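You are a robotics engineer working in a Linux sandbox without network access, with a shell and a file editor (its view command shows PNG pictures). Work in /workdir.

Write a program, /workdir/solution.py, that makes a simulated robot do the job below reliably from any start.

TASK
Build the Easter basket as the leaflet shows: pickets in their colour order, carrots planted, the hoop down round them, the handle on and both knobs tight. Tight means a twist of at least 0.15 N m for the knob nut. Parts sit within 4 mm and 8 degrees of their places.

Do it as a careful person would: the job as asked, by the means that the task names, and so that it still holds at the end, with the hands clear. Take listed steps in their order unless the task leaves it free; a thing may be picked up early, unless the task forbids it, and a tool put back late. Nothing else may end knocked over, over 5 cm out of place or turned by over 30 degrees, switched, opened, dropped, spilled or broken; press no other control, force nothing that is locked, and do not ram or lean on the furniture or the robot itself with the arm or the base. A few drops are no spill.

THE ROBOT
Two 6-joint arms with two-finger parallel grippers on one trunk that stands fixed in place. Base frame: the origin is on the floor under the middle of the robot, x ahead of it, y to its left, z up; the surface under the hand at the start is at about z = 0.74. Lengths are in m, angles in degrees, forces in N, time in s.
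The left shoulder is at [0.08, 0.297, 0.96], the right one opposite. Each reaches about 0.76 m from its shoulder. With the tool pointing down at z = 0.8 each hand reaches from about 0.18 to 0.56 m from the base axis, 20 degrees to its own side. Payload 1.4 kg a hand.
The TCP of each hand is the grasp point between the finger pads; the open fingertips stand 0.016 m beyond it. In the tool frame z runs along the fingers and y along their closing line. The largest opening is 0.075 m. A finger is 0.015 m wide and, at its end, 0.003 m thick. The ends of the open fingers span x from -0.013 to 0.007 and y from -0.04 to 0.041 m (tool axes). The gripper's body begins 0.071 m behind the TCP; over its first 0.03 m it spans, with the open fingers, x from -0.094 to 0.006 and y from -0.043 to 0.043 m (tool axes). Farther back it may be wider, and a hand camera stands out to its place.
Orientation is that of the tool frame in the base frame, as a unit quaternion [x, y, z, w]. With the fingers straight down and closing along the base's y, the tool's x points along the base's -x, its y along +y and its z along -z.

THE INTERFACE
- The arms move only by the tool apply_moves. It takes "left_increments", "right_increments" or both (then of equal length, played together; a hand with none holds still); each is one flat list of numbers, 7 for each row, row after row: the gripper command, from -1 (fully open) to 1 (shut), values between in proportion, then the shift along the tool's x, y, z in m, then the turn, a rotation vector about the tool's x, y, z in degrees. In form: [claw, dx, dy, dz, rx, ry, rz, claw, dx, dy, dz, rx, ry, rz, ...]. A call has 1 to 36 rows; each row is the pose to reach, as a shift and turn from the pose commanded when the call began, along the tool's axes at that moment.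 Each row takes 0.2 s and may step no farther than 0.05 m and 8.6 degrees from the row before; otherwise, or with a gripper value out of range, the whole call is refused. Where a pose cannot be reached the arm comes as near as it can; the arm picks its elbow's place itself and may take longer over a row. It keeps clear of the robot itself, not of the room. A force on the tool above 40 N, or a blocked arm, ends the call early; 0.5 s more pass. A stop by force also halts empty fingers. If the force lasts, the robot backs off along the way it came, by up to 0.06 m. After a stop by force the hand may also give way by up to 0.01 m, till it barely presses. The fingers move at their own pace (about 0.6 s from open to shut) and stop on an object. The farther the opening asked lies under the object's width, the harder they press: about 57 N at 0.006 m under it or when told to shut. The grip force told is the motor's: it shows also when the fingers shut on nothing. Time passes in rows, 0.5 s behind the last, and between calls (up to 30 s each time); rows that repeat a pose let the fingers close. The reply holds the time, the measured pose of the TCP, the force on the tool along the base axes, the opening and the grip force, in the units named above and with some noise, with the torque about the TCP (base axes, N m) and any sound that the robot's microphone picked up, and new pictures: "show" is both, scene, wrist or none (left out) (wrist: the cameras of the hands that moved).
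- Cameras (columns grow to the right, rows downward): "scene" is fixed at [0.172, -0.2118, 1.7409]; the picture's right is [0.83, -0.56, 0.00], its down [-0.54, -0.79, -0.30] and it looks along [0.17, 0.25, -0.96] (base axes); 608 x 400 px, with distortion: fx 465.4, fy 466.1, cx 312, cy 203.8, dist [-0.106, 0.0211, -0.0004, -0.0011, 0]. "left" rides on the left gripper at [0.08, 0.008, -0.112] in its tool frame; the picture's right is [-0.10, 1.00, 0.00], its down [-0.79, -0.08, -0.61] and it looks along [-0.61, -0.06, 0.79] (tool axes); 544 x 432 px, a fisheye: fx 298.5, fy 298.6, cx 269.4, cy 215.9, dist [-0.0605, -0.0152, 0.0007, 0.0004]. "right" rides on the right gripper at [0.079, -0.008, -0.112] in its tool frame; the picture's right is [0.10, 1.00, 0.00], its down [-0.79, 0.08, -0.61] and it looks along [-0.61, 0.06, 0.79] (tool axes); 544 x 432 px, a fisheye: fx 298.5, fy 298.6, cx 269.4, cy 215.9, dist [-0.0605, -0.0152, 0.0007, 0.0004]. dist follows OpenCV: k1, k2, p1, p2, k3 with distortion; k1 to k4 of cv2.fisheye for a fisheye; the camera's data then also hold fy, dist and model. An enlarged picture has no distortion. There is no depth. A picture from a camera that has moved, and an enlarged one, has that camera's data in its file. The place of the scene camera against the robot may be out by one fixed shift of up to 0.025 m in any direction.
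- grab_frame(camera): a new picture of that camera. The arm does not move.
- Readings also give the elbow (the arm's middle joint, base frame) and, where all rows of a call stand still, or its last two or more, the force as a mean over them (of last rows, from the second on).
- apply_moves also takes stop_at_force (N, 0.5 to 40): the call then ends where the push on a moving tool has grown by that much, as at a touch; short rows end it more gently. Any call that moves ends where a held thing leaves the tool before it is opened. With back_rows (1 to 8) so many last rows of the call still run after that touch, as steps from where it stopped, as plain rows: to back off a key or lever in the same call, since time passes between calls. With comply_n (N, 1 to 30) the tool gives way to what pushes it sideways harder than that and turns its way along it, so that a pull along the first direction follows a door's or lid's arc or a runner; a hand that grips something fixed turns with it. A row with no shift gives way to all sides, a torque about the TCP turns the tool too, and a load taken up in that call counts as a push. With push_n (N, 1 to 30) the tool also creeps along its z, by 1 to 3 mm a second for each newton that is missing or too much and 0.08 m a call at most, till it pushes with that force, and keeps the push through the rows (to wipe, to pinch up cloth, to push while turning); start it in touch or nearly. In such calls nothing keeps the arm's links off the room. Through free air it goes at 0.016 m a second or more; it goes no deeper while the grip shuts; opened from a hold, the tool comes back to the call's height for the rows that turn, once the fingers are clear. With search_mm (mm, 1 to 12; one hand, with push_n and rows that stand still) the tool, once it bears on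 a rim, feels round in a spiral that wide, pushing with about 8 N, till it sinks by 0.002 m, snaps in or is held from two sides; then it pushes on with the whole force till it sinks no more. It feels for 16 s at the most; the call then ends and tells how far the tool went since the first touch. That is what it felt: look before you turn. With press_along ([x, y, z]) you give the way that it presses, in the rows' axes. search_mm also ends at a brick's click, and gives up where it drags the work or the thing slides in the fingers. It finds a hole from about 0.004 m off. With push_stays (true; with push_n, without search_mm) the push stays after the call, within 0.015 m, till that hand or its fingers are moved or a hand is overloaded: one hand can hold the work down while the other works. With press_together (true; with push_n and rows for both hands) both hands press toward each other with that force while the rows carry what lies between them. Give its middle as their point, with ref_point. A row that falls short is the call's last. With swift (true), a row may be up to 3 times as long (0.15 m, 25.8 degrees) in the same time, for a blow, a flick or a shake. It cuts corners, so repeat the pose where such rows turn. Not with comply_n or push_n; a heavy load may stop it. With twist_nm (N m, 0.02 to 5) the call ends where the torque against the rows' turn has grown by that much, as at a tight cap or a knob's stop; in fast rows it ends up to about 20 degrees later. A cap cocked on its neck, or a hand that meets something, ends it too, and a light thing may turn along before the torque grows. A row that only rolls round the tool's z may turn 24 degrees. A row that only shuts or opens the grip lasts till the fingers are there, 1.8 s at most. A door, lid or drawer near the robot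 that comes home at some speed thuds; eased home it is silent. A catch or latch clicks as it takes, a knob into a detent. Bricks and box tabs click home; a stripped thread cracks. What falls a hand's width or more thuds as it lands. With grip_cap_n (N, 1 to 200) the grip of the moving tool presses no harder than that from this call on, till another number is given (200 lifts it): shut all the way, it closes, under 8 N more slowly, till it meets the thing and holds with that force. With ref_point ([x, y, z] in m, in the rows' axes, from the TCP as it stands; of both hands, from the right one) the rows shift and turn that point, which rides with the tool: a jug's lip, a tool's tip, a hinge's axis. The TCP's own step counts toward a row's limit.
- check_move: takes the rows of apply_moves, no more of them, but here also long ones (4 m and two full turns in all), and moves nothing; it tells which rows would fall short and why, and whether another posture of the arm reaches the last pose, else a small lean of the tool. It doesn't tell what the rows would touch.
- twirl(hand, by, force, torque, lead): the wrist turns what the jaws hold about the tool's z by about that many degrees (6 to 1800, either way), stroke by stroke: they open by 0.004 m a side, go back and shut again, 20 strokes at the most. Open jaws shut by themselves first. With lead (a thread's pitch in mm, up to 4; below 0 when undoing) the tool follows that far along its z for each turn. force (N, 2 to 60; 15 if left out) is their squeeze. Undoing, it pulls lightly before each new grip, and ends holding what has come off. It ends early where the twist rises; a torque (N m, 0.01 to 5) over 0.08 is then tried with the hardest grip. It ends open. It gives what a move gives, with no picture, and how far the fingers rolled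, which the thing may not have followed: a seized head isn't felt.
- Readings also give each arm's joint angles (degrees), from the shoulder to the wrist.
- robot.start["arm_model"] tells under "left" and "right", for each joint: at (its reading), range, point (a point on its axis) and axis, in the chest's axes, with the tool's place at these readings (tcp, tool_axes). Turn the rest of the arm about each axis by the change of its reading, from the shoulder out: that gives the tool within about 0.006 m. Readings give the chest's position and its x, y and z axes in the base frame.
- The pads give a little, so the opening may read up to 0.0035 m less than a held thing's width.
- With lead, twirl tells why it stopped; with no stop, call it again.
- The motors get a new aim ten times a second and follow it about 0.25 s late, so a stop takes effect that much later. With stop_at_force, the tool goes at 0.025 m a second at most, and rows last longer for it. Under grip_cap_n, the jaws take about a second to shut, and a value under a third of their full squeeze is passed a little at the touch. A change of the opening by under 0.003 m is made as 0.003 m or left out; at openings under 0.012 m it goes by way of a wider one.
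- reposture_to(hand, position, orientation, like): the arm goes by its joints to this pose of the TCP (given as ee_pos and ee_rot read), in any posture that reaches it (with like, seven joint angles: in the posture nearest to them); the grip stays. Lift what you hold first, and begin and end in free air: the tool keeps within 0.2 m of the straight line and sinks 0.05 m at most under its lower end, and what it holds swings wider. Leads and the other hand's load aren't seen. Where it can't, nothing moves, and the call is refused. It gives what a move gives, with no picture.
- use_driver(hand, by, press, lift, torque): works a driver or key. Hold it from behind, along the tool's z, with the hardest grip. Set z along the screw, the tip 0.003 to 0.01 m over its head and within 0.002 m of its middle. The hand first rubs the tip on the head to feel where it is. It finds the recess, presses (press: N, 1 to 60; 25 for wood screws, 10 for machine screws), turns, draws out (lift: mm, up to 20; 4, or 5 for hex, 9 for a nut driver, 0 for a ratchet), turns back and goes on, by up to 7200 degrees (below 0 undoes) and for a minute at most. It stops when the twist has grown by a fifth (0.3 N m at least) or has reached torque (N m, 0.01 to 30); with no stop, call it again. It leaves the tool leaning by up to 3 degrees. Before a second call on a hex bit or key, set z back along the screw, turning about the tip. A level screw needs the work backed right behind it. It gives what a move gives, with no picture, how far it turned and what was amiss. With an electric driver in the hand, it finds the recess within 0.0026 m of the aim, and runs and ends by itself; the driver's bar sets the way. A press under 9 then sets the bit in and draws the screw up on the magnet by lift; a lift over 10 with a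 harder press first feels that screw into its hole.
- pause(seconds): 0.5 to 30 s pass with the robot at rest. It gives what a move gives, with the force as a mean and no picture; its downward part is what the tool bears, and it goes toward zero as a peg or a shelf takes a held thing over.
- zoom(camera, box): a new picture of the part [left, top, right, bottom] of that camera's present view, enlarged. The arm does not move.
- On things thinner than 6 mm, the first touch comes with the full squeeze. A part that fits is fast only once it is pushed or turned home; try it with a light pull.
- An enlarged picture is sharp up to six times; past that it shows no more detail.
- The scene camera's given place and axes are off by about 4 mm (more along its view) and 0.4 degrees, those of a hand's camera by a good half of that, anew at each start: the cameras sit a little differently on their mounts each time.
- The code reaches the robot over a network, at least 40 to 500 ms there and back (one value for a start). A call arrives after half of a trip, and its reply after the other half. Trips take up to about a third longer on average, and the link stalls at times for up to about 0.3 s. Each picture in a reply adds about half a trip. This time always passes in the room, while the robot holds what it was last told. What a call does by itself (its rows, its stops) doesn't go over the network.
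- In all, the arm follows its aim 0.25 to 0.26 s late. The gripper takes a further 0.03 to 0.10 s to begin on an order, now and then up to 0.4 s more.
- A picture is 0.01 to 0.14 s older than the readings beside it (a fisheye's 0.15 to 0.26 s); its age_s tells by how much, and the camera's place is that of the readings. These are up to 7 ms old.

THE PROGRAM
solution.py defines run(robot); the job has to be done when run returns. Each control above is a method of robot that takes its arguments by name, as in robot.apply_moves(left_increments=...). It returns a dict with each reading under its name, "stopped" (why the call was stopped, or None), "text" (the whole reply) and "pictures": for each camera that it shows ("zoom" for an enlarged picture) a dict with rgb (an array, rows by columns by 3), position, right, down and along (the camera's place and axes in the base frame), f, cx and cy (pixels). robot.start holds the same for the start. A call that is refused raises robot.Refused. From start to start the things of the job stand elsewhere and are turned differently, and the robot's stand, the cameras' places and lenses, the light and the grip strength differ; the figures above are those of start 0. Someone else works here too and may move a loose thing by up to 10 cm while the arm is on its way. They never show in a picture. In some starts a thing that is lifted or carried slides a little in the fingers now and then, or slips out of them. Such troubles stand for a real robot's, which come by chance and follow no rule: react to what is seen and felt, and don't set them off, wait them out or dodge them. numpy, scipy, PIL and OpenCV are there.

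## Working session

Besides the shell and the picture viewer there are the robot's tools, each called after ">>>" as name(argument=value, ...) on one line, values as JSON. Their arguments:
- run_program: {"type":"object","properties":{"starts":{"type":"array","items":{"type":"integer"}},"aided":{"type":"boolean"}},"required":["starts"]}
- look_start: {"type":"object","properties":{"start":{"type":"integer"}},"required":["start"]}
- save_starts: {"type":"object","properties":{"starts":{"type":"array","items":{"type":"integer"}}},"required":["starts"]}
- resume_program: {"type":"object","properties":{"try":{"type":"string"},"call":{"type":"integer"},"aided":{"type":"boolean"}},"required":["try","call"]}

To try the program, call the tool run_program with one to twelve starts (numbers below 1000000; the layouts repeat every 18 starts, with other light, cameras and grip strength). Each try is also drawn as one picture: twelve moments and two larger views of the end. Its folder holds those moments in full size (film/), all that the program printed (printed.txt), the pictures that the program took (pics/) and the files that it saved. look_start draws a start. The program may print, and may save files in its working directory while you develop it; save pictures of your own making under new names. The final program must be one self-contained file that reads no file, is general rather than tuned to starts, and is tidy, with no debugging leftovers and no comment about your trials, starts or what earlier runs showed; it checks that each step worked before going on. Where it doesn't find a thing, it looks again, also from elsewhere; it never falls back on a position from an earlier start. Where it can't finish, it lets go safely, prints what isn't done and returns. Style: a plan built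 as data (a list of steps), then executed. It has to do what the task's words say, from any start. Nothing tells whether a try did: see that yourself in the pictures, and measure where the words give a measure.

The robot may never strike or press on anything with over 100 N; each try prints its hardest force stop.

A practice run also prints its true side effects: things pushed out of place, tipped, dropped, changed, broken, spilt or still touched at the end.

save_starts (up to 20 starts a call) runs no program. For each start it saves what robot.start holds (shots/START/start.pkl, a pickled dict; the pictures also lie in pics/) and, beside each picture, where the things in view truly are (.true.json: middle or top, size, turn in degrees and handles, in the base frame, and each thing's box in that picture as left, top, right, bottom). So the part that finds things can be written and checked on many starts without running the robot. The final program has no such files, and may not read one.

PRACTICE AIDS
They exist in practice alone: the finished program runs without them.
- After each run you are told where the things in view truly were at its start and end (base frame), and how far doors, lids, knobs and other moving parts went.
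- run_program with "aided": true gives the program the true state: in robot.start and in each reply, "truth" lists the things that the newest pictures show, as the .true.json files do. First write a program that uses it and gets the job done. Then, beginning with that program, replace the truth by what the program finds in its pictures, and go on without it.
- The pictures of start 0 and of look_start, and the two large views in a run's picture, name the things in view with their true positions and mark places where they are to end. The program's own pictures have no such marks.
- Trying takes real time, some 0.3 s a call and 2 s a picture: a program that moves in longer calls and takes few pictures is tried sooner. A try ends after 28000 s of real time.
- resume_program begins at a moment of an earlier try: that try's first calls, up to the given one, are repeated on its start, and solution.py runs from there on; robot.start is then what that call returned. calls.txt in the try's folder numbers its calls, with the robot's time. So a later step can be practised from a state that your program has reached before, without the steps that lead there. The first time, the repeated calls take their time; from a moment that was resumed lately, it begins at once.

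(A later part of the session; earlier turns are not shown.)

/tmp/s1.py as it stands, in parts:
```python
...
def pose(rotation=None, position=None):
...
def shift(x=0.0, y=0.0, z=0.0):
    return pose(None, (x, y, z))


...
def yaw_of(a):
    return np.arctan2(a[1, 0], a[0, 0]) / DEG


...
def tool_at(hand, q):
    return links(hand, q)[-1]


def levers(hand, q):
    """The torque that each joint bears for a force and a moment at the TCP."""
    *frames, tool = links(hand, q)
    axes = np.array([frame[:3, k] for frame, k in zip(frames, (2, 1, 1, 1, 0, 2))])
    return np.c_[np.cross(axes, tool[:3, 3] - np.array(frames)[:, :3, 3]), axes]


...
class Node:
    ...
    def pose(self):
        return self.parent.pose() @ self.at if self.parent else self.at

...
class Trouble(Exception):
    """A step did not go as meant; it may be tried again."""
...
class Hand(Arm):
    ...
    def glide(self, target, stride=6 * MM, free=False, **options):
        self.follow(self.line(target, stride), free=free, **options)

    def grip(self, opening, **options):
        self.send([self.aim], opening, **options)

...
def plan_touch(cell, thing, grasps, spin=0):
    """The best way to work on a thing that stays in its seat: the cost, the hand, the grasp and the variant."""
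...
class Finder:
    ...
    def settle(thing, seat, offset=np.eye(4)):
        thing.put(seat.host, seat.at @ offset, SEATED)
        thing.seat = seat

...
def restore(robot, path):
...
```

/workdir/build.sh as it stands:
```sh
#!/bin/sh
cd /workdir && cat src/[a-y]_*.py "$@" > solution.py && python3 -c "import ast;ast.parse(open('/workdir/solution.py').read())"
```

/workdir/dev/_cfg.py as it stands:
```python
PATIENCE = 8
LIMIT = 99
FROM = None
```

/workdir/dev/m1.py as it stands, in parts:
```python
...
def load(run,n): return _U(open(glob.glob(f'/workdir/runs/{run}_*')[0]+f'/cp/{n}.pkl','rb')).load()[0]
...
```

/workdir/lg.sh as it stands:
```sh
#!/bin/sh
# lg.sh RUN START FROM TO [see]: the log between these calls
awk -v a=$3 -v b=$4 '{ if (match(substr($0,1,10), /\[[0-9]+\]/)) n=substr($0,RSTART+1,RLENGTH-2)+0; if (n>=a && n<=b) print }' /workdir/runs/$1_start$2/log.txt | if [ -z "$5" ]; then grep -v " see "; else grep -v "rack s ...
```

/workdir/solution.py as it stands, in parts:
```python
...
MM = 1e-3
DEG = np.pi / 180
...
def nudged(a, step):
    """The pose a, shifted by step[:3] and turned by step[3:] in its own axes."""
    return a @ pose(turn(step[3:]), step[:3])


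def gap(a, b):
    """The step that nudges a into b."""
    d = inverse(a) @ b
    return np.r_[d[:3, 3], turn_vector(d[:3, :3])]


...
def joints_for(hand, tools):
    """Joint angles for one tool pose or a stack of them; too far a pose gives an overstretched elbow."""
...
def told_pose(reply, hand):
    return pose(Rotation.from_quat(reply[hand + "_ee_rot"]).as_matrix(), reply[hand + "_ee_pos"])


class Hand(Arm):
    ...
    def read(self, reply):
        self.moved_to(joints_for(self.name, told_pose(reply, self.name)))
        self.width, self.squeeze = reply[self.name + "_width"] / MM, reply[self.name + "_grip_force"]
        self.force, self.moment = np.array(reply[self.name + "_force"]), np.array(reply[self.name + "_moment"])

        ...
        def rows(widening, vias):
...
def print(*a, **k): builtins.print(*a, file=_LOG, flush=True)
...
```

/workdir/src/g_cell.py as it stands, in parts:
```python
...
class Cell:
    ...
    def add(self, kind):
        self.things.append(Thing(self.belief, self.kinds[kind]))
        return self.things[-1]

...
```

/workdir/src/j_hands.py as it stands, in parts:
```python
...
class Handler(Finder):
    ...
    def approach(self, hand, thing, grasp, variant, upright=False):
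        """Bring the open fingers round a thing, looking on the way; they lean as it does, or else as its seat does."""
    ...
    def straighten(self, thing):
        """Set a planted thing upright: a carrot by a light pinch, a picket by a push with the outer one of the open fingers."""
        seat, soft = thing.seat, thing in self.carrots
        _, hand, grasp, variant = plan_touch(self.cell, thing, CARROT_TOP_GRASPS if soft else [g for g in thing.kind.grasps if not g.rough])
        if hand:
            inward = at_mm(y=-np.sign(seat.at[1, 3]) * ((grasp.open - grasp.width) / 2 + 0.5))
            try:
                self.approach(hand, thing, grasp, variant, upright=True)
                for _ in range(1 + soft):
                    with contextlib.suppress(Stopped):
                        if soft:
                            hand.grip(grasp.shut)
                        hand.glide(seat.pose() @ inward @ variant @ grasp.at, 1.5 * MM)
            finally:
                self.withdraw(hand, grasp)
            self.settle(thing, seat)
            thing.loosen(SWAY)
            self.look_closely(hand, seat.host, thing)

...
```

```bash
cd /workdir && cat dev/y3.py | head -60; cat mk.sh; cat dev/tw.py; cat dev/rec.py 2>/dev/null | head -60; ls dev
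```

```text
def run(robot):
    if FROM: job = restore(robot, '/workdir/runs/' + FROM)
    else: job = Builder(Rec(robot), PLAN)
    drive(job, lambda: (job.work(), job.stand_back()))
#!/bin/sh
# mk.sh LIMIT [NNN_startS call]
cd /workdir; if [ -n "$2" ]; then F="'$2/cp/$3.pkl'"; else F=None; fi
printf "PATIENCE = ${P:-1}\nLIMIT = $1\nFROM = $F\n" > dev/_cfg.py
./build.sh dev/rec.py dev/log.py dev/_cfg.py ${MAIN:-dev/y3.py}
import re,sys,glob
for d in sorted(sum((glob.glob(f'/workdir/runs/{a}*') for a in sys.argv[1:]),[])):
    cur=None; out=[]
    for l in open(d+'/log.txt'):
        if l.startswith('== TIGHTEN'): cur=[]; out.append((l.split()[2][0]+l.split()[4],cur))
        elif l.startswith(('== LOWER','== TAKE','== LOCATE')): cur=None
        elif cur is not None:
            m=re.search(r'sweep \d+ err \[(.*?)\] F \[(.*?)\] M \[(.*?)\] w (\S+)',l)
            if m and float(m[4])<30: e=[float(x) for x in m[1].split()]; cur.append('%.0f%s'%(100*float(m[3].split()[2]),'!'*(max(map(abs,e[:2]))>3))); F=m[2].split()[2]
            m=re.search(r'stroke \d+ h (\S+) base .*\] (\S+)',l)
            if m: cur.append('|%s|'%m[2])
    for t,c in out: print(d[-4:],t,'F',F,' '.join(c[-13:]))


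# ---- dev harness
import pickle, time, traceback, os, json, glob
np.set_printoptions(precision=3, suppress=True, linewidth=170)
U6 = np.r_[[MM] * 3, [DEG] * 3]
import builtins
_LOG = open('log.txt', 'w')
def print(*a, **k): builtins.print(*a, file=_LOG, flush=True)
class Rec:
    def __init__(s, robot):
        s.r, s.start, s.Refused, s.n, s.t0, s.busy = robot, robot.start, robot.Refused, 0, time.time(), 0
        s.f = open('rec.pkl', 'wb'); pickle.dump(('start', {}, robot.start), s.f); s.truth = robot.start.get('truth'); s.last = robot.start
    def __getattr__(s, m):
        if m.startswith('__'): raise AttributeError(m)
        def call(**kw):
            t = time.time(); s.n += 1
            r = getattr(s.r, m)(**kw); s.busy += time.time() - t
            pickle.dump((m, kw, r), s.f); s.f.flush()
            if r.get('truth'): s.truth = r['truth']
            if 'clock' in r and 'left_ee_pos' in r: s.last = r
            odd = [l for l in r['text'].split('\n') if l and not l.startswith(('clock', 'left', 'right', 'chest', 'every row', 'stops so far'))]
            if r.get('stopped') or (odd and m not in ('zoom', 'grab_frame')): print('   [%d] %s' % (s.n, m), r.get('stopped'), ' | '.join(odd)[:400])
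            return r
        return call
    def __reduce__(s): return (int, (0,))
def dump_fit(cell, view, node, shape, fit, before):
    name = getattr(node, 'name', '?')
    g = gap(before, fit.place) / U6
    print('   [%d] see %s %s share %.2f/%.2f n %d moved %s' % (cell.robot.n, view.camera[0], name, fit.share, fit.fair, fit.count, g.round(1)))
    if hasattr(fit, 'outline'):
        if not hasattr(view, 'im'): view.im = cv2.resize(np.clip(view.rgb * 1.25, 0, 255).astype(np.uint8), None, fx=1.5, fy=1.5, interpolation=cv2.INTER_CUBIC)
        for p, l in zip(fit.outline.pixel, fit.like.max(1)):
            cv2.circle(view.im, tuple((((p + .5) * 1.5 - .5) * 16).round().astype(int).tolist()), 12, (0, 255, 0) if l > .4 else (255, 0, 0), -1, cv2.LINE_AA, 4)
        os.makedirs('ov', exist_ok=True); cv2.imwrite('ov/%03d.jpg' % cell.robot.n, view.im[..., ::-1])
_fit = Cell.fit
def _logged_fit(self, view, node, shape, *a, **k):
    before = self.belief.expect(self.cameras[view.camera], node)[0]
    fit = _fit(self, view, node, shape, *a, **k)
    if fit.count >= 15 and (node not in self.hands.values() or fit.share < .7): dump_fit(self, view, node, shape, fit, before)
    return fit
Cell.fit = _logged_fit
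def true_things(s):
    T = {}
    for f in glob.glob(f'/workdir/shots/{s % 18}/pics/*.true.json'):
        for t in json.load(open(f))['things']: T[t['name'], tuple(t['centre'])] = t
    return list(T.values())
def start_no(): return int(os.getcwd().split('start')[-1])
def compare(cell, s):
    T = true_things(s); out = []
    for t in cell.things:
        c = [np.array(u['centre']) for u in T if u['name'].endswith(t.name)]
        if c: out.append((t.name, round(min(np.linalg.norm(t.middle() - u) for u in c) / MM, 1) if t.found else None))
    return out
_cfg.py
a1.py
a2.py
a3.py
a4.py
b1.py
b2.py
b3.py
c1.py
c2.py
c3.py
c4.py
cal.pkl
cam0.py
d1.py
ds.pkl
dv.py
e1.py
e2.py
e3.py
e4.py
ed.py
f1.py
f2.py
f3.py
g1.py
h1.py
h2.py
h3.py
h4.py
h5.py
h6.py
h7.py
h8.py
h9.py
hk1.py
hk2.py
k1.py
k2.py
k3.py
k4.py
k5.py
kin0.py
lf.py
log.py
m1.py
m2.py
m3.py
m4.py
m5.py
probe.npy
probe2.pkl
q1.py
q10.py
q11.py
q12.py
q13.py
q2.py
q20.py
q3.py
q4.py
q5.py
q6.py
q7.py
q8.py
q9.py
rec.py
replay.py
s1.py
s2.py
s3.py
s4.py
s5.py
s6.py
s7.py
s8.py
s9.py
setup.py
sv
t1.py
t2.py
t3.py
t4.py
t5.py
t6.py
t7.py
t8.py
ts.py
tw.py
txt.py
u1.py
u2.py
u3.py
u4.py
views.pkl
w1.py
w2.py
w3.py
w4.py
w5.py
w6.py
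w7.py
w8.py
x1.py
x2.py
x3.py
x4.py
x5.py
xlib.py
y1.py
y10.py
y2.py
y3.py
y4.py
y5.py
y6.py
y7.py
y8.py
y9.py
```

```bash
cd /workdir && cat > dev/bl.py <<'E'
import pickle, sys, glob
exec(open('/workdir/solution.py').read().split('# ---- dev harness')[0])
np.set_printoptions(precision=1, suppress=True, linewidth=200)
def recs(d):
    f = open(d + '/rec.pkl', 'rb')
    while True:
        try: yield pickle.load(f)
        except EOFError: return
for d in sorted(sum((glob.glob(f'/workdir/runs/{a}*') for a in sys.argv[1:]), [])):
    aim = {}; rows = []
    for n, (m, kw, r) in enumerate(recs(d)):
        if m == 'start':
            aim = {h: told_pose(r, h) for h in ('left', 'right')}; continue
        for h in aim:
            if m == 'apply_moves' and h + '_increments' in kw:
                v = np.array(kw[h + '_increments']).reshape(-1, 7)[-1]
                aim[h] = nudged(aim[h], np.r_[v[1:4], v[4:] * DEG])
                t = told_pose(r, h); g = gap(t, aim[h])
                dq = joints_for(h, aim[h]) - joints_for(h, t)
                if np.linalg.norm(g[:3]) > 0.05 or r['stopped']:
                    rows.append((n, h[0], round(np.linalg.norm(g[:3]) / MM), round(np.linalg.norm(g[3:]) / DEG), dq, np.array(r[h + '_force']), bool(r['stopped'])))
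                if r['stopped']: aim[h] = t
    rows.sort(key=lambda x: -x[2])
    print(d[-4:])
    for x in [x for x in rows if x[-1]][:4] + [x for x in rows if not x[-1]][:4]: print('  ', *x)
E
python3 dev/bl.py 071
```

```text
2034
   565 l 120 23 [ 0.4  7.4  4.5 11.6  0.7 -0.8] [-2.   1.3 19.8] False
   578 l 119 23 [ 0.4  7.4  4.5 11.4  0.8 -0.1] [-2.2  0.  20.5] False
   591 l 119 23 [ 0.4  7.4  4.2 11.8  0.6 -0.7] [-1.6  0.5 20.9] False
   604 l 119 23 [ 0.4  7.5  4.2 11.8  0.1 -2.1] [-1.7 -0.4 19.4] False
2036
   519 r 151 30 [ 0.5  4.5  5.7 19.8 -2.1 -0.4] [ 0.9 -0.6  0. ] True
   604 r 136 28 [ 0.6  4.9  5.1 17.5  4.4  0.2] [-0.1 -1.   0.6] True
   534 r 134 28 [ 0.3  4.7  5.  17.5 -5.5 -0.5] [ 1.3 -0.4  2.8] True
   559 r 132 27 [ 0.1  4.8  4.9 17.2 -4.7  0.4] [ 0.6 -1.  -0.1] True
   533 r 96 21 [ 0.4  4.7  3.8 10.2 -9.3 -0.5] [ 2.9  0.4 18.7] False
   558 r 94 21 [ 0.7  4.5  4.   9.5 -9.4 -0.7] [ 3.7  2.  18.5] False
   588 r 92 20 [ 0.6  4.1  4.2  9.1 -9.  -0.7] [ 2.2  0.5 19.5] False
   573 r 91 20 [ 0.2  4.8  3.7  9.4 -8.2 -0.3] [ 1.8 -0.9 18.8] False
2039
   774 l 110 22 [ 0.4  6.1  4.3 12.1  0.4 -0.4] [-2.1  0.2 19.1] False
   787 l 110 22 [ 0.3  6.   4.6 11.7  0.1 -0.4] [-2.3 -0.9 20.2] False
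   813 l 110 22 [ 0.4  6.1  4.6 11.5 -0.2 -0.5] [-1.4 -1.  19.7] False
   839 l 110 22 [ 0.5  5.9  4.6 11.8 -0.6 -1.9] [-2.1  0.4 20.3] False
2040
   277 r 10 1 [-0.3  0.8  0.6 -0.6 -0.3  0.3] [ 0.3 -0.5  1.9] True
   321 r 9 1 [ 0.5 -1.   0.   0.1 -0.3 -0.7] [ 0.6 -1.4 -0.5] True
   677 l 395 31 [-27.1  72.8 -51.8 -18.1   0.   -4.2] [ 2.1  0.3 -0.4] False
   962 l 395 30 [-27.   73.2 -51.6 -18.5   0.2  -3.2] [2.6 1.1 0.4] False
   1112 l 392 31 [-26.7  73.  -52.3 -17.7   0.4  -4.4] [2.9 0.5 0.2] False
   949 l 309 32 [ -9.3  68.9 -79.1  25.   -7.4 -34.7] [1.2 1.2 0.6] False
2041
   559 r 76 14 [ 0.4  6.7  3.9  3.2  0.5 -1.1] [-2.7 -4.1 22.3] False
   573 r 75 13 [ 0.3  6.5  4.3  2.5  0.7 -0.7] [-3.5 -3.6 21.5] False
   587 r 75 13 [ 0.4  6.5  4.3  2.5  0.4 -1.2] [-2. -3. 22.] False
   601 r 75 13 [ 0.3  6.5  4.4  2.4  0.2 -2.2] [-2.5 -3.1 22.9] False
2044
   925 r 131 25 [ 0.3  7.6  4.6 12.9  0.9 -0.7] [-1.9 -1.4 19.3] False
   884 r 130 25 [ 0.2  7.4  4.9 12.7 -0.1 -0.5] [-2.  -0.8 20.3] False
   899 r 130 25 [ 0.3  7.6  4.5 13.1  0.3 -0.9] [-2.5 -1.  20.5] False
   912 r 130 25 [ 0.2  7.5  4.8 12.6  0.7 -0.3] [-2.4 -2.7 20.7] False
```

```bash
cd /workdir && cat dev/q2.py | head -20; grep -n "nut" src/b_parts.py; sed -n 95,194p src/b_parts.py; grep -n "\[277\]\|\[321\]" runs/071_start2040/log.txt | cut -c1-400
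```

```text
import sys, os; os.makedirs('/tmp/q', exist_ok=True); os.chdir('/tmp/q')
exec(open('/workdir/solution.py').read()); P=builtins.print
class R: start = {}; Refused = Exception
def why(job, th, seat, tag):
    G=th.kind.grasps; V=th.kind.variants
    for h in job.hands:
        c=reach_costs(h,[seat],G,V)[0]; cl=job.cell.cloud(h,th); out=[]
        for g in range(len(G)):
            vs=[v for v in range(len(V)) if np.isfinite(c[g,v])]
            if vs:
                cs=[c[g,v]+crowding(job.cell,h,th,seat,G[g],V[v],cl) for v in vs]
                out.append('%d%s:%.1f'%(g,'*'*G[g].rough,min(cs)))
        P('  ',tag,h.name,' '.join(out))
for f in sys.argv[1:]:
    job = restore(R, '/workdir/runs/' + f); b = job.base
    k=min(job.undone()); todo=[g for g in job.seats[k] if g not in job.fitted]
    g,th=job.next_part(todo)
    P(f,'base',b.pose()[:2,3],'%.0f'%yaw_of(b.pose()),th.name,th.pose()[:3,3],'in',th.parent and th.parent.name,'goal',g.pose()[:3,3], [(t.name,t.pose()[:2,3].round(2).tolist(),round(yaw_of(t.pose()))) for t in job.loose[1:3]])
    if th.parent in job.hands:
        h=th.parent; gr=copy.copy(h.grasp); gr.at=inverse(th.at); P('  held', (gap(h.grasp.at, gr.at)/U6).round(1), 'slack now', h.slack(h.pose()))
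53:def nut_shape():
185:        Kind("knob nut", nut_shape(), 24, [about("x", 90), about("x", 180)],
    wide = max(opening / 2 + 24, 37)
    corners += [block((-96, 6), (-wide, wide), (-71, -60)), block((-94, 6), (-43, 43), (-101, -71)),
                lathe(((38, -205), (38, -101)), -44, n=8), block((-10, 70), (-12, 12), (-140, -112)),
                block((68, 104), (-24, 24), (-140, -114))]
    shape = Shape([Solid("finger", c) for c in corners], spacing=2.5 * MM, grain=9 * MM)
    shape.exposed &= (shape.point[:, 2] > -36 * MM) & (shape.point[:, 0] > -45 * MM)
    return shape


def grasp_frame(yaw=0.0, tilt=0.0, roll=0.0):
    """Fingers down, the camera looking toward `yaw`, the tips then swung aside by `roll` and forward by `tilt`."""
    return about("z", yaw) @ about("x", roll) @ about("y", -tilt) @ DOWN


class Grasp:
    """A way to hold a thing: the fingertips reach `past` mm beyond `point`, where it is `width` mm thick.

    In a rough grasp the thing sits less surely.
    """

    def __init__(self, point, frame, past, width, cost=0.0, squash=0.0, spare=14.0, approach=35.0, rough=False):
        self.at = at_mm(*point) @ frame @ at_mm(z=past - 16)
        self.width, self.cost, self.rough = width - squash, cost, rough
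        self.wobble = (4, 3, 2) if rough else (1.7 if squash else 0.3, 1.5, 0.4)
        self.open, self.shut, self.approach = width + spare, self.width - 3 if squash else 0, approach
        self.slack = width + 1.5 if squash else 0
        self.holding = self.width - 3.5, width + 3 + 4 * rough


class Kind:
    """A sort of thing: its shape, the turns that leave it the same, how it comes to lie and how it is held."""

    def __init__(self, name, shape, turns, rests=(), grasps=()):
        self.name, self.shape, self.grasps = name, shape, list(grasps)
        self.paints = list(dict.fromkeys(solid.paint for solid in shape.solids))
        self.paint = self.paints[0]
        self.variants = np.array([about("z", a) for a in np.arange(turns) * 360 / turns])
        self.round = turns > 2
        self.rests = [self.grounded(rest) for rest in (np.eye(4), *rests)]
        for grasp in self.grasps:
            x, y, z = carry(inverse(grasp.at), shape.skin).T / MM
            grasp.approach = max(grasp.approach, 30 - z[(abs(x + 3) < 12) & (abs(y) < 20)].min())

    def grounded(self, rest):
        """Turned like that, with its middle over the origin and its lowest point at height 0."""
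        x, y, _ = carry(rest, self.shape.middle)
        return shift(-x, -y, -carry(rest, self.shape.corners)[:, 2].min()) @ rest

    def laid_down(self, at):
        """The way of lying on the table that comes nearest to a pose."""
        x, y, _ = carry(at, self.shape.middle)
        ways = [rest @ variant for rest in self.rests for variant in self.variants]
        turns = [at[:2, :3] @ way[:2, :3].T for way in ways]
        ways = [lying(x, y, np.arctan2(t[1, 0] - t[0, 1], np.trace(t)) / DEG) @ way for t, way in zip(turns, ways)]
        return max(ways, key=lambda way: (way * at)[:3, :3].sum())


CARROT_TOP_GRASPS = [Grasp((0, 0, z), grasp_frame(0, t), 4, 22.5, abs(t - 10) / 40 + (z - 72) / 6, squash=1, spare=8, approach=50)
                     for z in (72, 77) for t in range(-30, 60, 10)]


def handle_grasps():
    """From above, a little from the side, and by the flat faces."""
    by_edges = [Grasp((0, 0, 30), grasp_frame(0, t, roll), 8, 18, t / 20 + abs(roll) / 8, rough=roll != 0)
                for roll in (-20, 0, 20) for t in range(0, 50, 10 if roll else 5)]
    return by_edges + [Grasp((0, 0, 30), grasp_frame(0, t, roll), 13, 8, 3 + abs(t) / 30, rough=True)
                       for roll in (-90, 90) for t in range(-15, 50, 15)]


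def handle_hooks(end, side):
    """The shut fingers, reaching over the foot at that end of the handle to behind that side of it."""
    return [Grasp((end * POST_X, side * (14.5 + roll / 6), 4), about("x", side * roll) @ grasp_frame(yaw, t), 0, 0,
                  roll / 30 + t / 30, spare=0) for roll in (30, 40, 50) for yaw in (0, 180) for t in (0, 10, 20, 30)]


def kinds():
    tilts = range(0, 50, 5)
    by_faces = [Grasp((0, 0, 77), grasp_frame(0, t), 10, 5, abs(t - 8) / 25) for t in range(-15, 50, 5)]
    by_faces += [Grasp((x, 0, 72), grasp_frame(0, t), 8, 5, 3, rough=True) for x in (-7, 7) for t in range(-15, 50, 15)]
    by_edges = [Grasp((0, 0, 60), grasp_frame(90, t), 8, 25, abs(t - 10) / 30, rough=True) for t in tilts]
    by_edges += [Grasp((0, 0, z), grasp_frame(90, t), past, 25, 2 + abs(z - 60) / 40, spare=spare, rough=True)
                 for z, spare in ((60, 14), (40, 10), (15, 10), (70, 8))
                 for t, past in ((-125, -2), (-90, 1.5), (-55, -2), (-45, -3.5), (65, 0.5), (90, 1.5), (115, 0.5))]
    made = [Kind(colour + " picket", picket_shape(colour), 2, [about("x", 90)], by_faces + by_edges) for colour in COLOURS]
    made += [
        Kind("carrot", carrot_shape(), 24, [about("x", 83)],
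             [Grasp((0, 0, 68), grasp_frame(0, t), 6, 22.5, abs(t - 10) / 40, squash=9, spare=9.5) for t in range(-50, 75, 10)]),
        Kind("hoop", hoop_shape(), 2, [],
             [Grasp((0, 49.25, 7), grasp_frame(yaw, t), 4 - t / 12, 4.5, t / 20) for yaw in (0, 180) for t in tilts]),
        Kind("handle", handle_shape(), 2, [about("x", 90)], handle_grasps()),
        Kind("knob nut", nut_shape(), 24, [about("x", 90), about("x", 180)],
             [Grasp((0, 0, 10), grasp_frame(0, t), 6.5 - t / 15, 27, abs(t - 5) / 20) for t in range(-45, 60, 5)]),
        Kind("base", base_shape(), 2, [],
             [Grasp((x, 0, 118), grasp_frame(side + askew, t), 10, 10.4, t / 30 + abs(askew) / 60, rough=abs(askew) > 30)
              for x in (-POST_X, POST_X) for side in (90, 270) for askew in range(-90, 90, 15) for t in range(0, 60, 10)]),
        Kind("picket rack", rack_shape(170, 100), 2),
        Kind("carrot rack", rack_shape(160, 48), 2),
        Kind("trunk", trunk_shape(), 1),
        Kind("backdrop", backdrop_shape(), 1)]
    return {kind.name: kind for kind in made}
713:   [277] apply_moves stopped in row 1 (right hand): the held thing left the tool; the commanded pose is now the measured one stopped in row 1 (right hand): the held thing left the tool; the commanded pose is now the measured one
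811:   [321] apply_moves stopped in row 7 (right hand): the held thing left the tool; the commanded pose is now the measured one stopped in row 7 (right hand): the held thing left the tool; the commanded pose is now the measured one
```

```bash
cd /workdir && cat > dev/n1.py <<'E'
exec(open('/workdir/dev/q2.py').read().split('def why')[0])
for f in sys.argv[1:]:
    job = restore(R, '/workdir/runs/' + f); b = job.base
    P(f, 'base', b.pose()[:2, 3], '%.0f' % yaw_of(b.pose()))
    nuts = [t for t in job.cell.things if t.name == 'knob nut']
    for nut, seat in zip(nuts if nuts[0].seat is not job.seats[-1][1] and nuts[1].seat is not job.seats[-1][0] else nuts[::-1], job.seats[-1]):
        job.settle(nut, seat)
    for nut in nuts:
        P(' nut', nut.pose()[:3, 3])
        for spin in (165, 135, 105, 75, 45):
            out = []
            for g in nut.kind.grasps[5::2]:
                c, h, gr, v = plan_touch(job.cell, nut, [g], spin)
                out.append('%s%.1f' % (h.name[0], c) if h else '-')
            P('   ', spin, *out)
E
time python3 dev/n1.py 071_start2036/cp/522.pkl
```

```text
071_start2036/cp/522.pkl base [ 0.384 -0.065] 120
 nut [0.345 0.003 0.883]
    165 - - l4.9 l3.9 l4.4 l5.6 l8.0 -
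    135 - - l4.9 l3.4 l4.0 l4.9 l5.0 l5.1
    105 - - l4.8 l2.9 l3.6 l4.1 l4.5 l5.0
    75 - - l4.2 l2.7 l2.8 l3.4 l4.1 l4.5
    45 - r6.1 r3.6 l2.0 l2.4 l2.9 l3.4 l3.9
 nut [ 0.423 -0.132  0.884]
    165 - - - - - - - -
    135 - - - - - - - r5.8
    105 - - - - - - l5.6 r5.8
    75 - - r3.5 r3.6 r4.6 r5.4 l4.4 r5.8
    45 r7.3 r5.0 r2.9 r2.7 r3.0 r3.5 l3.7 r5.2
real	0m5.411s
user	0m5.639s
sys	0m0.028s
```

```bash
cd /workdir && python3 - <<'E'
import sys; sys.path.insert(0,'dev'); from ed import sub
sub('f', '''            load = np.r_[0, 0, weight - self.press, np.cross(tool_at(self.name, q)[:3, :3] @ middle, (0, 0, weight))]
            strain = levers(self.name, q) @ load / self.STIFFNESS
''', '''            give = levers(self.name, q) / self.STIFFNESS[:, None]
            press = min(self.press, self.MOST_STRAIN / abs(give[:, 2]).max())
            strain = give @ np.r_[0, 0, weight - press, np.cross(tool_at(self.name, q)[:3, :3] @ middle, (0, 0, weight))]
''')
sub('f', '''    STIFFNESS = np.array([80, 80, 80, 10, 10, 10]) * DEG
''', '''    STIFFNESS = np.array([80, 80, 80, 10, 10, 10]) * DEG
    MOST_STRAIN = 12
''')
sub('j', '''        ways = [(*plan_touch(self.cell, nut, nut.kind.grasps, spin), spin) for spin in (165, 135, 105, 75, 45)]
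        _, hand, grasp, variant, spin = min(ways, key=lambda way: way[0] + 700 / way[-1])
        if not hand:
            raise Trouble("no way to turn the knob nut")
''', '''        hand, grasp, variant, spin = self.way_to_turn(nut)
''')
sub('j', '''    def tighten(self, nut, seat):
''', '''    def way_to_turn(self, nut):
        """The hand, grasp, variant and stroke for a nut; from steeply above if it can be, since a slanting wrist presses less."""
        for grasps in ([grasp for grasp in nut.kind.grasps if grasp.cost <= 1], nut.kind.grasps):
            ways = [(*plan_touch(self.cell, nut, grasps, spin), spin) for spin in (165, 135, 105, 75, 45)]
            cost, *way = min(ways, key=lambda way: way[0] + 700 / way[-1])
            if cost < np.inf:
                return way
        raise Trouble("no way to turn the knob nut")

    def tighten(self, nut, seat):
''')
E
./mk.sh 99; grep -l "fitted 13" runs/0[4-7]*/log.txt | while read f; do d=$(dirname $f); n=$(grep "CHECKPOINT.*fitted 13" $f | tail -1 | awk '{print $2}'); echo "$(basename $d)/cp/$n.pkl"; done > /tmp/n13.txt; wc -l /tmp/n13.txt
cat > dev/n2.py <<'E'
exec(open('/workdir/dev/q2.py').read().split('def why')[0])
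seen = set()
for f in sys.argv[1:]:
    s = f.split('start')[1].split('/')[0]
    if s in seen: continue
    try: job = restore(R, '/workdir/runs/' + f)
    except Exception as e: continue
    seen.add(s)
    nuts = [t for t in job.cell.things if t.name == 'knob nut']
    for nut, seat in zip(nuts, job.seats[-1]): job.settle(nut, seat)
    out = []
    for nut in nuts:
        try:
            h, g, v, spin = job.way_to_turn(nut)
            out.append('%s t%d s%d' % (h.name[0], -45 + 5 * nut.kind.grasps.index(g), spin))
        except Trouble: out.append('NONE')
    P(s, int(s) % 18, out)
E
time python3 dev/n2.py $(tac /tmp/n13.txt)
```

```text
23 /tmp/n13.txt
2044 10 ['r t5 s165', 'r t25 s135']
2041 7 ['l t5 s165', 'r t20 s135']
2040 6 ['r t5 s165', 'r t5 s75']
2039 5 ['l t5 s105', 'r t5 s165']
2036 2 ['r t5 s75', 'r t5 s165']
2034 0 ['l t15 s135', 'l t5 s165']
2029 13 ['l t5 s165', 'r t5 s165']
2024 8 ['r t5 s165', 'r t5 s165']
2021 5 ['r t5 s165', 'l t5 s165']
2019 3 ['r t5 s165', 'r t10 s135']
2018 2 ['r t5 s165', 'r t5 s165']
1043 17 ['r t5 s165', 'l t5 s165']
1039 13 ['l t5 s165', 'l t20 s135']
1035 9 ['r t10 s165', 'r t5 s165']
1031 5 ['NONE', 'l t-5 s45']
1030 4 ['r t5 s165', 'r t5 s105']
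1018 10 ['r t5 s165', 'r t15 s105']
1021 13 ['l t5 s105', 'l t15 s135']
1024 16 ['r t25 s75', 'r t5 s165']
111 3 ['r t5 s165', 'r t5 s135']
110 2 ['r t5 s165', 'r t5 s165']
109 1 ['r t5 s165', 'r t5 s165']
57 3 ['r t5 s165', 'r t5 s135']
real	2m6.585s
user	2m6.360s
sys	0m0.187s
```

```bash
cd /workdir && ./lg.sh 071 2040 228 360 | grep -v "glide\|grip " | cut -c1-150 | head -90
```

```text
[228] t426 r travel [0.459 -0.087 0.898] err [0.3 -2.5 -0.5 0.3 0.1 0.1] F [-0.2 -0.1 1.3] w 24.1 0.0
== LOWER right base None [0.492 -0.016 0.74]
[241] t464 r travel [0.566 -0.04 0.878] err [-0. 0.2 -2.5 0. -0.1 -0.1] F [-4.3 -1.5 -3.7] w 9.5 55.3
 miss [-3. -1.4 0.6 0.7 -0.2]
== INSPECT
[248] t475 r travel [0.4 -0.064 0.992] err [1. -0.7 0. -0. 0. -0.1] F [3.2 2. 1.3] w 74.6 0.1
[251] t480 l travel [0.412 0.11 1.004] err [-0.1 1.8 -0.8 0.1 0.2 -0.2] F [1.1 0.5 -0.6] w 74.5 0.1
Trying again: the carrot is not where it was.
== LOCATE carrot [0.453 -0.017 0.797]
 found at [0.452 -0.015 0.799] lean 6 low 6.8
CHECKPOINT 255 fitted 6 real 691
== NUDGE carrot -5.7
[256] t489 l travel [0.25 0.45 1.] err [1.3 -0.3 -1.7 -0. -0.1 0.2] F [-1.7 -1.8 -1.3] w 74.5 0.1
[258] t494 r travel [0.44 -0.015 0.88] err [-1.7 -0.4 1.1 -0.1 -0.2 -0.1] F [-3.9 -3.1 -1.] w 30.2 0.1
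 now -33.1
Trying again: the carrot does not sit right.
CHECKPOINT 271 fitted 6 real 724
== NUDGE carrot -6.1
[272] t516 r travel [0.44 -0.016 0.879] err [1.7 0.4 1.4 0. -0.1 0.] F [4.1 3.3 0.3] w 30.7 0.1
 [277] apply_moves stopped in row 1 (right hand): the held thing left the tool; the commanded pose is now the measured one stopped in row 1 
 now -32.5
Trying again: the carrot does not sit right.
CHECKPOINT 284 fitted 6 real 752
== TAKE right base tilt 10 [0.495 -0.02 0.741]
[285] t552 r travel [0.411 -0.01 0.921] err [2.5 -2.4 1.6 0.2 -0. 0.9] F [3.9 3.2 0.6] w 23.9 0.1
== LOWER right base None [0.504 -0.1 0.74]
[300] t594 r travel [0.466 -0.17 0.885] err [-1. 1.8 -2.7 -0.3 -0.1 -0.4] F [1. -0.2 -2.2] w 9.7 55.0
 miss [4.8 -1.3 -0.5 0.8 0.]
== INSPECT
[307] t606 r travel [0.405 -0.148 0.991] err [-0.4 -2.3 1.4 0.2 -0.4 -0.2] F [1.4 0.4 0.3] w 74.8 0.0
[310] t612 l travel [0.417 0.027 1.004] err [1.1 0.7 -0.1 -0.1 -0.3 0.7] F [1.3 -0.2 1.4] w 74.5 0.1
 worst [0.5 0.4 0.7 3.7 0.8] carrots [np.float64(2.5), np.float64(3.2)] 
== NUDGE carrot -6.1
[313] t618 l travel [0.25 0.45 1.] err [3.1 -0.9 -1.3 0.3 -0.9 0.6] F [0.8 -0.5 -1.1] w 74.5 0.1
[315] t622 r travel [0.483 -0.153 0.884] err [-0.2 1.2 0.8 -0.2 -0.1 -0.2] F [-3.6 -0.8 0.3] w 30.2 0.1
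 [321] apply_moves stopped in row 7 (right hand): the held thing left the tool; the commanded pose is now the measured one stopped in row 7 
 now -41.2
FITTED ('carrot', array([-0.1, -0. , 0.1, 1.3, -0.]))
== INSPECT
== NO WITNESS
[329] t643 l travel [0.322 -0.008 1.017] err [-3. -1.2 -1.2 0.9 -0.5 0.5] F [0.8 -1.8 1.] w 74.5 0.2
 worst [0.4 0.4 1. 3.6 0.7] carrots [np.float64(3.4), np.float64(3.6), np.float64(2.4)] 
CHECKPOINT 331 fitted 7 real 910
== TAKE right base tilt 10 [0.5 -0.103 0.74]
[332] t654 l travel [0.25 0.45 1.] err [6.4 0.4 -3.4 0.3 -0.6 0.6] F [-1.6 -2. -1.9] w 74.5 0.1
[333] t659 r travel [0.452 -0.165 0.921] err [-1.9 4.3 -1. -0. 0.5 -0.2] F [1.6 0.7 1.1] w 24.6 0.1
== LOWER right base None [0.492 -0.04 0.74]
[343] t677 r travel [0.491 -0.118 0.879] err [-0.9 -3.2 -0.6 0.4 0.2 0.5] F [-4.4 -2.6 -3.8] w 9.7 54.6
 miss [2. -1.6 4.4 0.4 0.2]
== INSPECT
[350] t689 r travel [0.394 -0.087 0.992] err [0.6 -0.7 1.4 -0.2 -0.3 0.1] F [2.4 0.7 0.1] w 74.5 0.0
[353] t695 l travel [0.406 0.088 1.004] err [0.4 0.9 -2.8 0. -0.4 0.4] F [1.6 -1.1 1.7] w 74.5 0.0
Trying again: the carrot is not where it was.
== LOCATE carrot [0.492 -0.045 0.796]
[358] t702 l travel [0.25 0.45 1.] err [4.3 0.4 -5. 0.5 -0.5 0.7] F [-1.3 -0.6 -1.7] w 74.5 0.1
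[359] t706 r travel [0.25 -0.45 1.] err [-1.9 -0.2 0.8 -0.2 -0.2 -0.1] F [-3. 2.4 -1.2] w 74.5 0.1
 found at [0.489 -0.042 0.798] lean 0 low 6.3
CHECKPOINT 360 fitted 7 real 997
== TAKE left lilac picket tilt 40 rough [0.575 0.202 0.746]
```

```bash
cd /workdir && ./lg.sh 071 2040 256 283 see | cut -c1-150 | head -70; ./lg.sh 071 2040 315 326 see | cut -c1-150
```

```text
[256] t489 l travel [0.25 0.45 1.] err [1.3 -0.3 -1.7 -0. -0.1 0.2] F [-1.7 -1.8 -1.3] w 74.5 0.1
[257] t490 r grip 30 F [0.5 0. 0.] w 30.2 0.0
[258] t494 r travel [0.44 -0.015 0.88] err [-1.7 -0.4 1.1 -0.1 -0.2 -0.1] F [-3.9 -3.1 -1.] w 30.2 0.1
 [259] see r base share 0.95/0.96 n 271 moved [0.1 -0.4 0.3 0.1 0. -0.2]
 [259] see r carrot share 0.97/0.97 n 48 moved [0.2 0.1 0.2 -0.1 -0.6 0.]
 [259] see r hoop share 0.83/0.83 n 560 moved [0.4 -0.3 -0.1 0. 0. -0.3]
 [259] see r hoop share 0.83/0.83 n 560 moved [0.5 -0.6 -0.3 0.1 0. -0.4]
 [259] see r handle share 0.75/0.78 n 110 moved [-0.1 0. -0.1 0. 0. -0.]
 [259] see r handle share 0.76/0.80 n 110 moved [-0.8 -0.7 -0. 0. 0. 0.3]
 [259] see r knob nut share 1.00/1.00 n 78 moved [0.1 -0.2 0. 0. 0. 0.]
 [259] see r knob nut share 1.00/1.00 n 80 moved [0.2 -0.1 -0. 0. 0. 0.]
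[260] t497 r glide z108.5 err [-0.5 -0.6 -1. 0. 0.1 -0.] F [4. 3.3 1.] w 30.2 0.1
 [261] see r base share 0.87/0.93 n 120 moved [-0.1 -0.3 0.4 0.1 0.3 0.1]
 [261] see r carrot share 0.90/0.90 n 50 moved [0.1 -0.2 0.1 -0.4 -0.3 0.]
[262] t499 r glide z90.8 err [0.4 -0.9 -3.4 0.3 -0. 0.1] F [3.8 3.2 -0.3] w 30.2 0.0
[263] t500 r grip 18 F [-0.1 1.1 0.7] w 18.8 2.5
[264] t502 r glide z90.4 err [-1.9 -3.1 -1.9 0.7 0.6 0.1] F [-4.6 -4.4 -0.2] w 18.8 2.0
[265] t504 r grip 18 F [-4.4 -4.4 -0.3] w 18.8 2.4
[266] t505 r glide z90.4 err [-2.1 -2.9 -2.2 0.6 0.6 -0.1] F [1.1 -0.6 -1.1] w 18.8 3.2
[268] t508 r grip 24 F [-0.5 0. -0.7] w 23.7 0.0
[269] t509 r grip 30 F [-0.5 1. -0.1] w 30.7 0.0
[270] t512 r glide z140.5 err [1.7 -1.7 -0.2 0.2 0.1 -0.1] F [0.3 -0.5 -1.2] w 30.7 0.0
 [271] see r base share 0.95/0.97 n 154 moved [-0.4 -0.7 1.2 0. 0.2 -0.1]
 [271] see r carrot share 0.95/0.95 n 46 moved [-0.1 -0.4 -0.1 -6.1 2.4 0.]
 now -33.1
Trying again: the carrot does not sit right.
CHECKPOINT 271 fitted 6 real 724
== NUDGE carrot -6.1
[272] t516 r travel [0.44 -0.016 0.879] err [1.7 0.4 1.4 0. -0.1 0.] F [4.1 3.3 0.3] w 30.7 0.1
 [273] see r base share 0.93/0.94 n 268 moved [0.2 0.5 -0. 0.1 -0.1 -0.1]
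 [273] see r carrot share 0.92/0.92 n 48 moved [-0.4 -0.6 0.1 -0.4 0. 0.]
 [273] see r hoop share 0.83/0.83 n 560 moved [-0. -0. -0.3 0.1 0. -0.1]
 [273] see r hoop share 0.83/0.83 n 560 moved [-0. -0.1 -0.3 0.1 0. -0.2]
 [273] see r handle share 0.75/0.79 n 109 moved [-0.1 0. -0.1 0. 0. -0.]
 [273] see r handle share 0.78/0.83 n 109 moved [-0.5 0. -0. -0. -0. -0.4]
 [273] see r knob nut share 1.00/1.00 n 78 moved [0. -0. -0. -0. 0. 0.]
 [273] see r knob nut share 1.00/1.00 n 80 moved [0.2 -0. -0. 0. 0. 0.]
[274] t519 r glide z107.6 err [0.3 -1. -0.8 0.2 0.2 0.1] F [-0.9 0.4 2.3] w 30.7 0.0
 [275] see r base share 0.88/0.92 n 110 moved [-0.2 -0.4 0.4 0. 0.2 0.1]
 [275] see r carrot share 0.91/0.91 n 50 moved [-0.1 -0.5 -0.1 -0.4 0.1 0.]
[276] t521 r glide z89.8 err [0.3 -1.3 -0.8 0.2 -0. -0.3] F [-1.8 0.1 1.5] w 30.7 0.1
 [277] apply_moves stopped in row 1 (right hand): the held thing left the tool; the commanded pose is now the measured one stopped in row 1 
[278] t523 r grip 18 F [1. 0. 0.9] w 18.1 2.9
[279] t525 r glide z90.4 err [-0.8 -3.4 0.2 0.6 0.5 -0.4] F [-0.6 -2. 0.7] w 18.1 2.8
[281] t528 r grip 24 F [0.3 0.2 0.4] w 23.9 0.0
[282] t529 r grip 30 F [0.8 0.2 -0.7] w 30.0 0.1
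[283] t532 r glide z141.8 err [1. -1.8 1.2 -0.2 -0.3 -0.1] F [0.6 -1. -1.1] w 30.0 0.1
[315] t622 r travel [0.483 -0.153 0.884] err [-0.2 1.2 0.8 -0.2 -0.1 -0.2] F [-3.6 -0.8 0.3] w 30.2 0.1
 [316] see r base share 0.96/0.96 n 284 moved [0.7 0.3 0.5 -0.1 -0.1 0.2]
 [316] see r carrot share 0.98/0.98 n 46 moved [-0.1 -0.4 -0.1 -0.4 1. -0.]
 [316] see r hoop share 0.98/0.98 n 135 moved [0.9 -0.8 0.2 0.1 -0.1 -0.2]
 [316] see r knob nut share 1.00/1.00 n 82 moved [0.5 0.2 -0. 0. 0. -0.]
 [316] see r knob nut share 1.00/1.00 n 78 moved [-0.1 0.2 0. -0. 0. -0.]
[317] t625 r glide z112.2 err [-0.5 -1.3 -0.5 -0.3 0. -0.1] F [0.9 0.1 1.5] w 30.2 0.1
 [318] see r base share 0.92/0.93 n 120 moved [-0.4 -0.9 0.8 -0.2 0.2 0.3]
 [318] see r carrot share 0.92/0.92 n 50 moved [0. -0.5 -0.2 -0.3 0.4 -0.]
[319] t627 r glide z94.4 err [0.1 -0.8 -1.3 -0.3 -0. 0.1] F [2.7 0.3 1.4] w 30.2 0.0
[320] t628 r grip 18 F [-2. -0.9 2.1] w 18.8 3.2
 [321] apply_moves stopped in row 7 (right hand): the held thing left the tool; the commanded pose is now the measured one stopped in row 7 
[322] t631 r grip 18 F [-0.1 0.7 -0.6] w 18.8 2.3
[323] t632 r glide z95.1 err [2. -0.2 1.7 0.4 -0.2 -0.1] F [-2.1 -2.2 -0.9] w 18.8 2.2
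[325] t634 r grip 24 F [-0.4 -0.3 -0.8] w 23.7 0.2
[326] t635 r grip 30 F [-1.7 -0.5 -0.2] w 30.7 0.1
```

```bash
cd /workdir && python3 - <<'E'
import sys; sys.path.insert(0,'dev'); from ed import sub
sub('j', '''                self.approach(hand, thing, grasp, variant, upright=True)
                for _ in range(1 + soft):
                    with contextlib.suppress(Stopped):
                        if soft:
                            hand.grip(grasp.shut)
                        hand.glide(seat.pose() @ inward @ variant @ grasp.at, 1.5 * MM)
''', '''                self.approach(hand, thing, grasp, variant, upright=True)
                aim = target = seat.pose() @ inward @ variant @ grasp.at
                for _ in range(1 + soft):
                    with contextlib.suppress(Stopped):
                        if soft:
                            hand.grip(grasp.shut)
                        hand.glide(aim, 1.5 * MM)
                        aim = shift(*0.7 * (target - hand.pose())[:2, 3]) @ target
''')
E
./lg.sh 071 2039 325 470 | grep -v "glide\|grip " | cut -c1-150 | head -70
```

```text
== NO WITNESS
 worst [0.8 0.7 0.6 3.4 1.] carrots [np.float64(2.3), np.float64(2.1), np.float64(1.8)] [1.2 1.3 1.1 6. -4. -3.7 0.6 5.2]
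== NUDGE lilac picket 6.0
[326] t644 r travel [0.25 -0.45 1.] err [0.2 2.5 -0.4 -0.2 -0. -0.] F [-1.9 2.1 -1.8] w 74.8 0.0
[327] t646 l travel [0.374 0.106 0.867] err [-0.4 -1.7 -0.7 0.1 0.1 0.2] F [2. -2.3 0.6] w 19.1 0.0
 now 0.7
== NUDGE lilac picket 5.2
[337] t662 l travel [0.44 -0.003 0.865] err [0.5 -0. 0.9 -0.2 -0.3 -0.4] F [-0.1 0.3 1.4] w 19.1 0.0
 now 1.3
== TAKE right hoop tilt 10 [0.469 -0.186 0.739]
[347] t680 l travel [0.25 0.45 1.] err [1.8 -1.4 0.2 -0.1 -0.1 0.1] F [1.5 1.1 1.4] w 19.1 0.0
[349] t686 r travel [0.519 -0.186 0.793] err [0.1 -2.6 2.1 0.5 -0.1 0.1] F [-3.4 -2. 0.4] w 18.3 0.0
Trying again: the hoop is not where it was.
== LOCATE hoop [0.469 -0.186 0.746]
[354] t697 r travel [0.25 -0.45 1.] err [-1.4 -0.9 -1. -0.2 -0.1 -0.2] F [2.5 -2.1 0.1] w 18.3 0.0
 found at [0.446 -0.248 0.747] lean 0 low 0.1
CHECKPOINT 355 fitted 11 real 965
== INSPECT
[356] t703 r travel [0.327 0.003 0.993] err [0.2 -2.3 1.5 0.2 0. -0.] F [2.4 1.4 0.9] w 74.8 0.1
[359] t709 l travel [0.338 0.177 1.006] err [-0.1 0.8 -0. 0.1 0.2 -0.1] F [1.9 0.5 0.5] w 75.1 0.0
 worst [0.6 0.6 0.6 3.4 1.1] carrots [np.float64(1.6), np.float64(1.9), np.float64(2.3)] [0.5 0.3 0.2 0.5 -4.3 -3.9 0.5 0.5]
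== TAKE right hoop tilt 10 [0.446 -0.249 0.74]
[362] t716 l travel [0.25 0.45 1.] err [1.3 -0.6 0.3 0.1 0.2 0.4] F [-1.7 -1.2 -1.3] w 75.1 0.0
[364] t723 r travel [0.396 -0.247 0.794] err [0.4 -1.5 1.1 -0.2 -0.2 -0.4] F [-0.4 -0.5 0.5] w 18.8 0.0
== LOWER right hoop base [0.422 0.048 0.805]
[376] t740 r travel [0.409 0.001 0.929] err [2.3 -0.4 1.6 -0.5 -0.1 0.7] F [1.6 1.9 -0.5] w 3.8 57.3
[378] t747 l travel [0.375 0.194 0.951] err [-0.6 0.9 -0.7 -0.3 0. -0.1] F [3.8 0.4 0.9] w 75.1 0.0
 miss [0.6 -0.3 27.4 0.1 0.1]
FITTED ('hoop', array([0.6, 0.1, -0.4, 0.4, 0.1]))
== INSPECT
== NO WITNESS
[392] t767 l travel [0.387 0.147 0.993] err [-1. 2.2 -0.2 -0. 0. -0.4] F [0.1 0.2 -0.7] w 75.1 0.0
 worst [0.7 0.7 0.7 3.4 0.9] carrots [np.float64(1.9), np.float64(1.4), np.float64(2.3)] 
CHECKPOINT 394 fitted 12 real 1054
== TAKE left base tilt 20 [0.422 0.047 0.741]
[395] t789 r travel [0.25 -0.45 1.] err [-0.9 0.4 -1.6 0.1 0.2 -0.4] F [1.6 -0.2 -0.6] w 18.8 0.1
[397] t794 l travel [0.35 0.084 0.917] err [0.1 1.4 0.6 -0.1 -0. -0.3] F [-2.3 1.4 -0.6] w 24.1 0.1
== LOWER left base None [0.396 0.008 0.74]
[408] t826 l travel [0.374 -0.067 0.879] err [0.6 -0.4 0.1 0.2 0.3 -0.2] F [-2.8 3.7 -4.4] w 9.6 56.5
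 miss [0.7 0.4 1. 0.1 0.]
== INSPECT
== NO WITNESS
[415] t838 l travel [0.301 0.053 0.992] err [0.5 -0.2 1. -0. -0.2 -0.1] F [0.9 -1. 0.3] w 75.1 0.1
 worst [0.7 0.5 0.6 3.5 0.9] carrots [np.float64(2.2), np.float64(2.6), np.float64(2.4)] 
== TAKE left handle tilt 0 [0.228 -0.115 0.74]
[419] t845 l travel [0.228 -0.115 0.813] err [1.9 -0.1 0.6 -0.2 -0.2 -0.1] F [-0.7 3.8 0.9] w 32.5 0.1
== LOWER left handle base [0.395 0.007 0.876]
[431] t867 l travel [0.395 0.007 0.947] err [-2.1 -1.7 0.9 0. 0.2 0.2] F [-0.6 0.9 0.6] w 17.1 57.6
[433] t874 r travel [0.388 -0.194 0.98] err [0.5 -1.7 -1.3 -0. 0.1 0.3] F [1.5 -0.8 1.2] w 75.1 0.0
 BLOCKED 1 [-0.9 2. 0.1] aim [-0.2 0. -0.1]
 BLOCKED 2 [1. 0.6 -0.1] aim [-0.3 0.1 0.]
 BLOCKED 3 [0.4 1.7 0.1] aim [-0.3 0.1 0.]
 BLOCKED 4 [0.1 0.1 -0.2] aim [-0.1 -0.5 0.]
 BLOCKED 5 [0.3 0.1 0.1] aim [-0.4 -0.5 -0.1]
 BLOCKED 6 [-0.3 0.1 0.] aim [-0.1 -0.5 0.]
 BLOCKED 7 [0.4 -1.2 -0.] aim [-0.4 -0.6 -0.1]
 BLOCKED 8 [-2.4 -0. 0.2] aim [-0.3 -0.6 -0.]
 BLOCKED 9 [0. -0. -0.2] aim [-0.5 -0.6 0.]
 BLOCKED 10 [-1.2 0.1 0.1] aim [-0.3 -0.6 -0.]
 BLOCKED 11 [0.2 0.2 -0.3] aim [-0.5 -0.7 0.1]
 BLOCKED 12 [-0.2 -0.9 0.1] aim [-0.5 1. -0.3]
```

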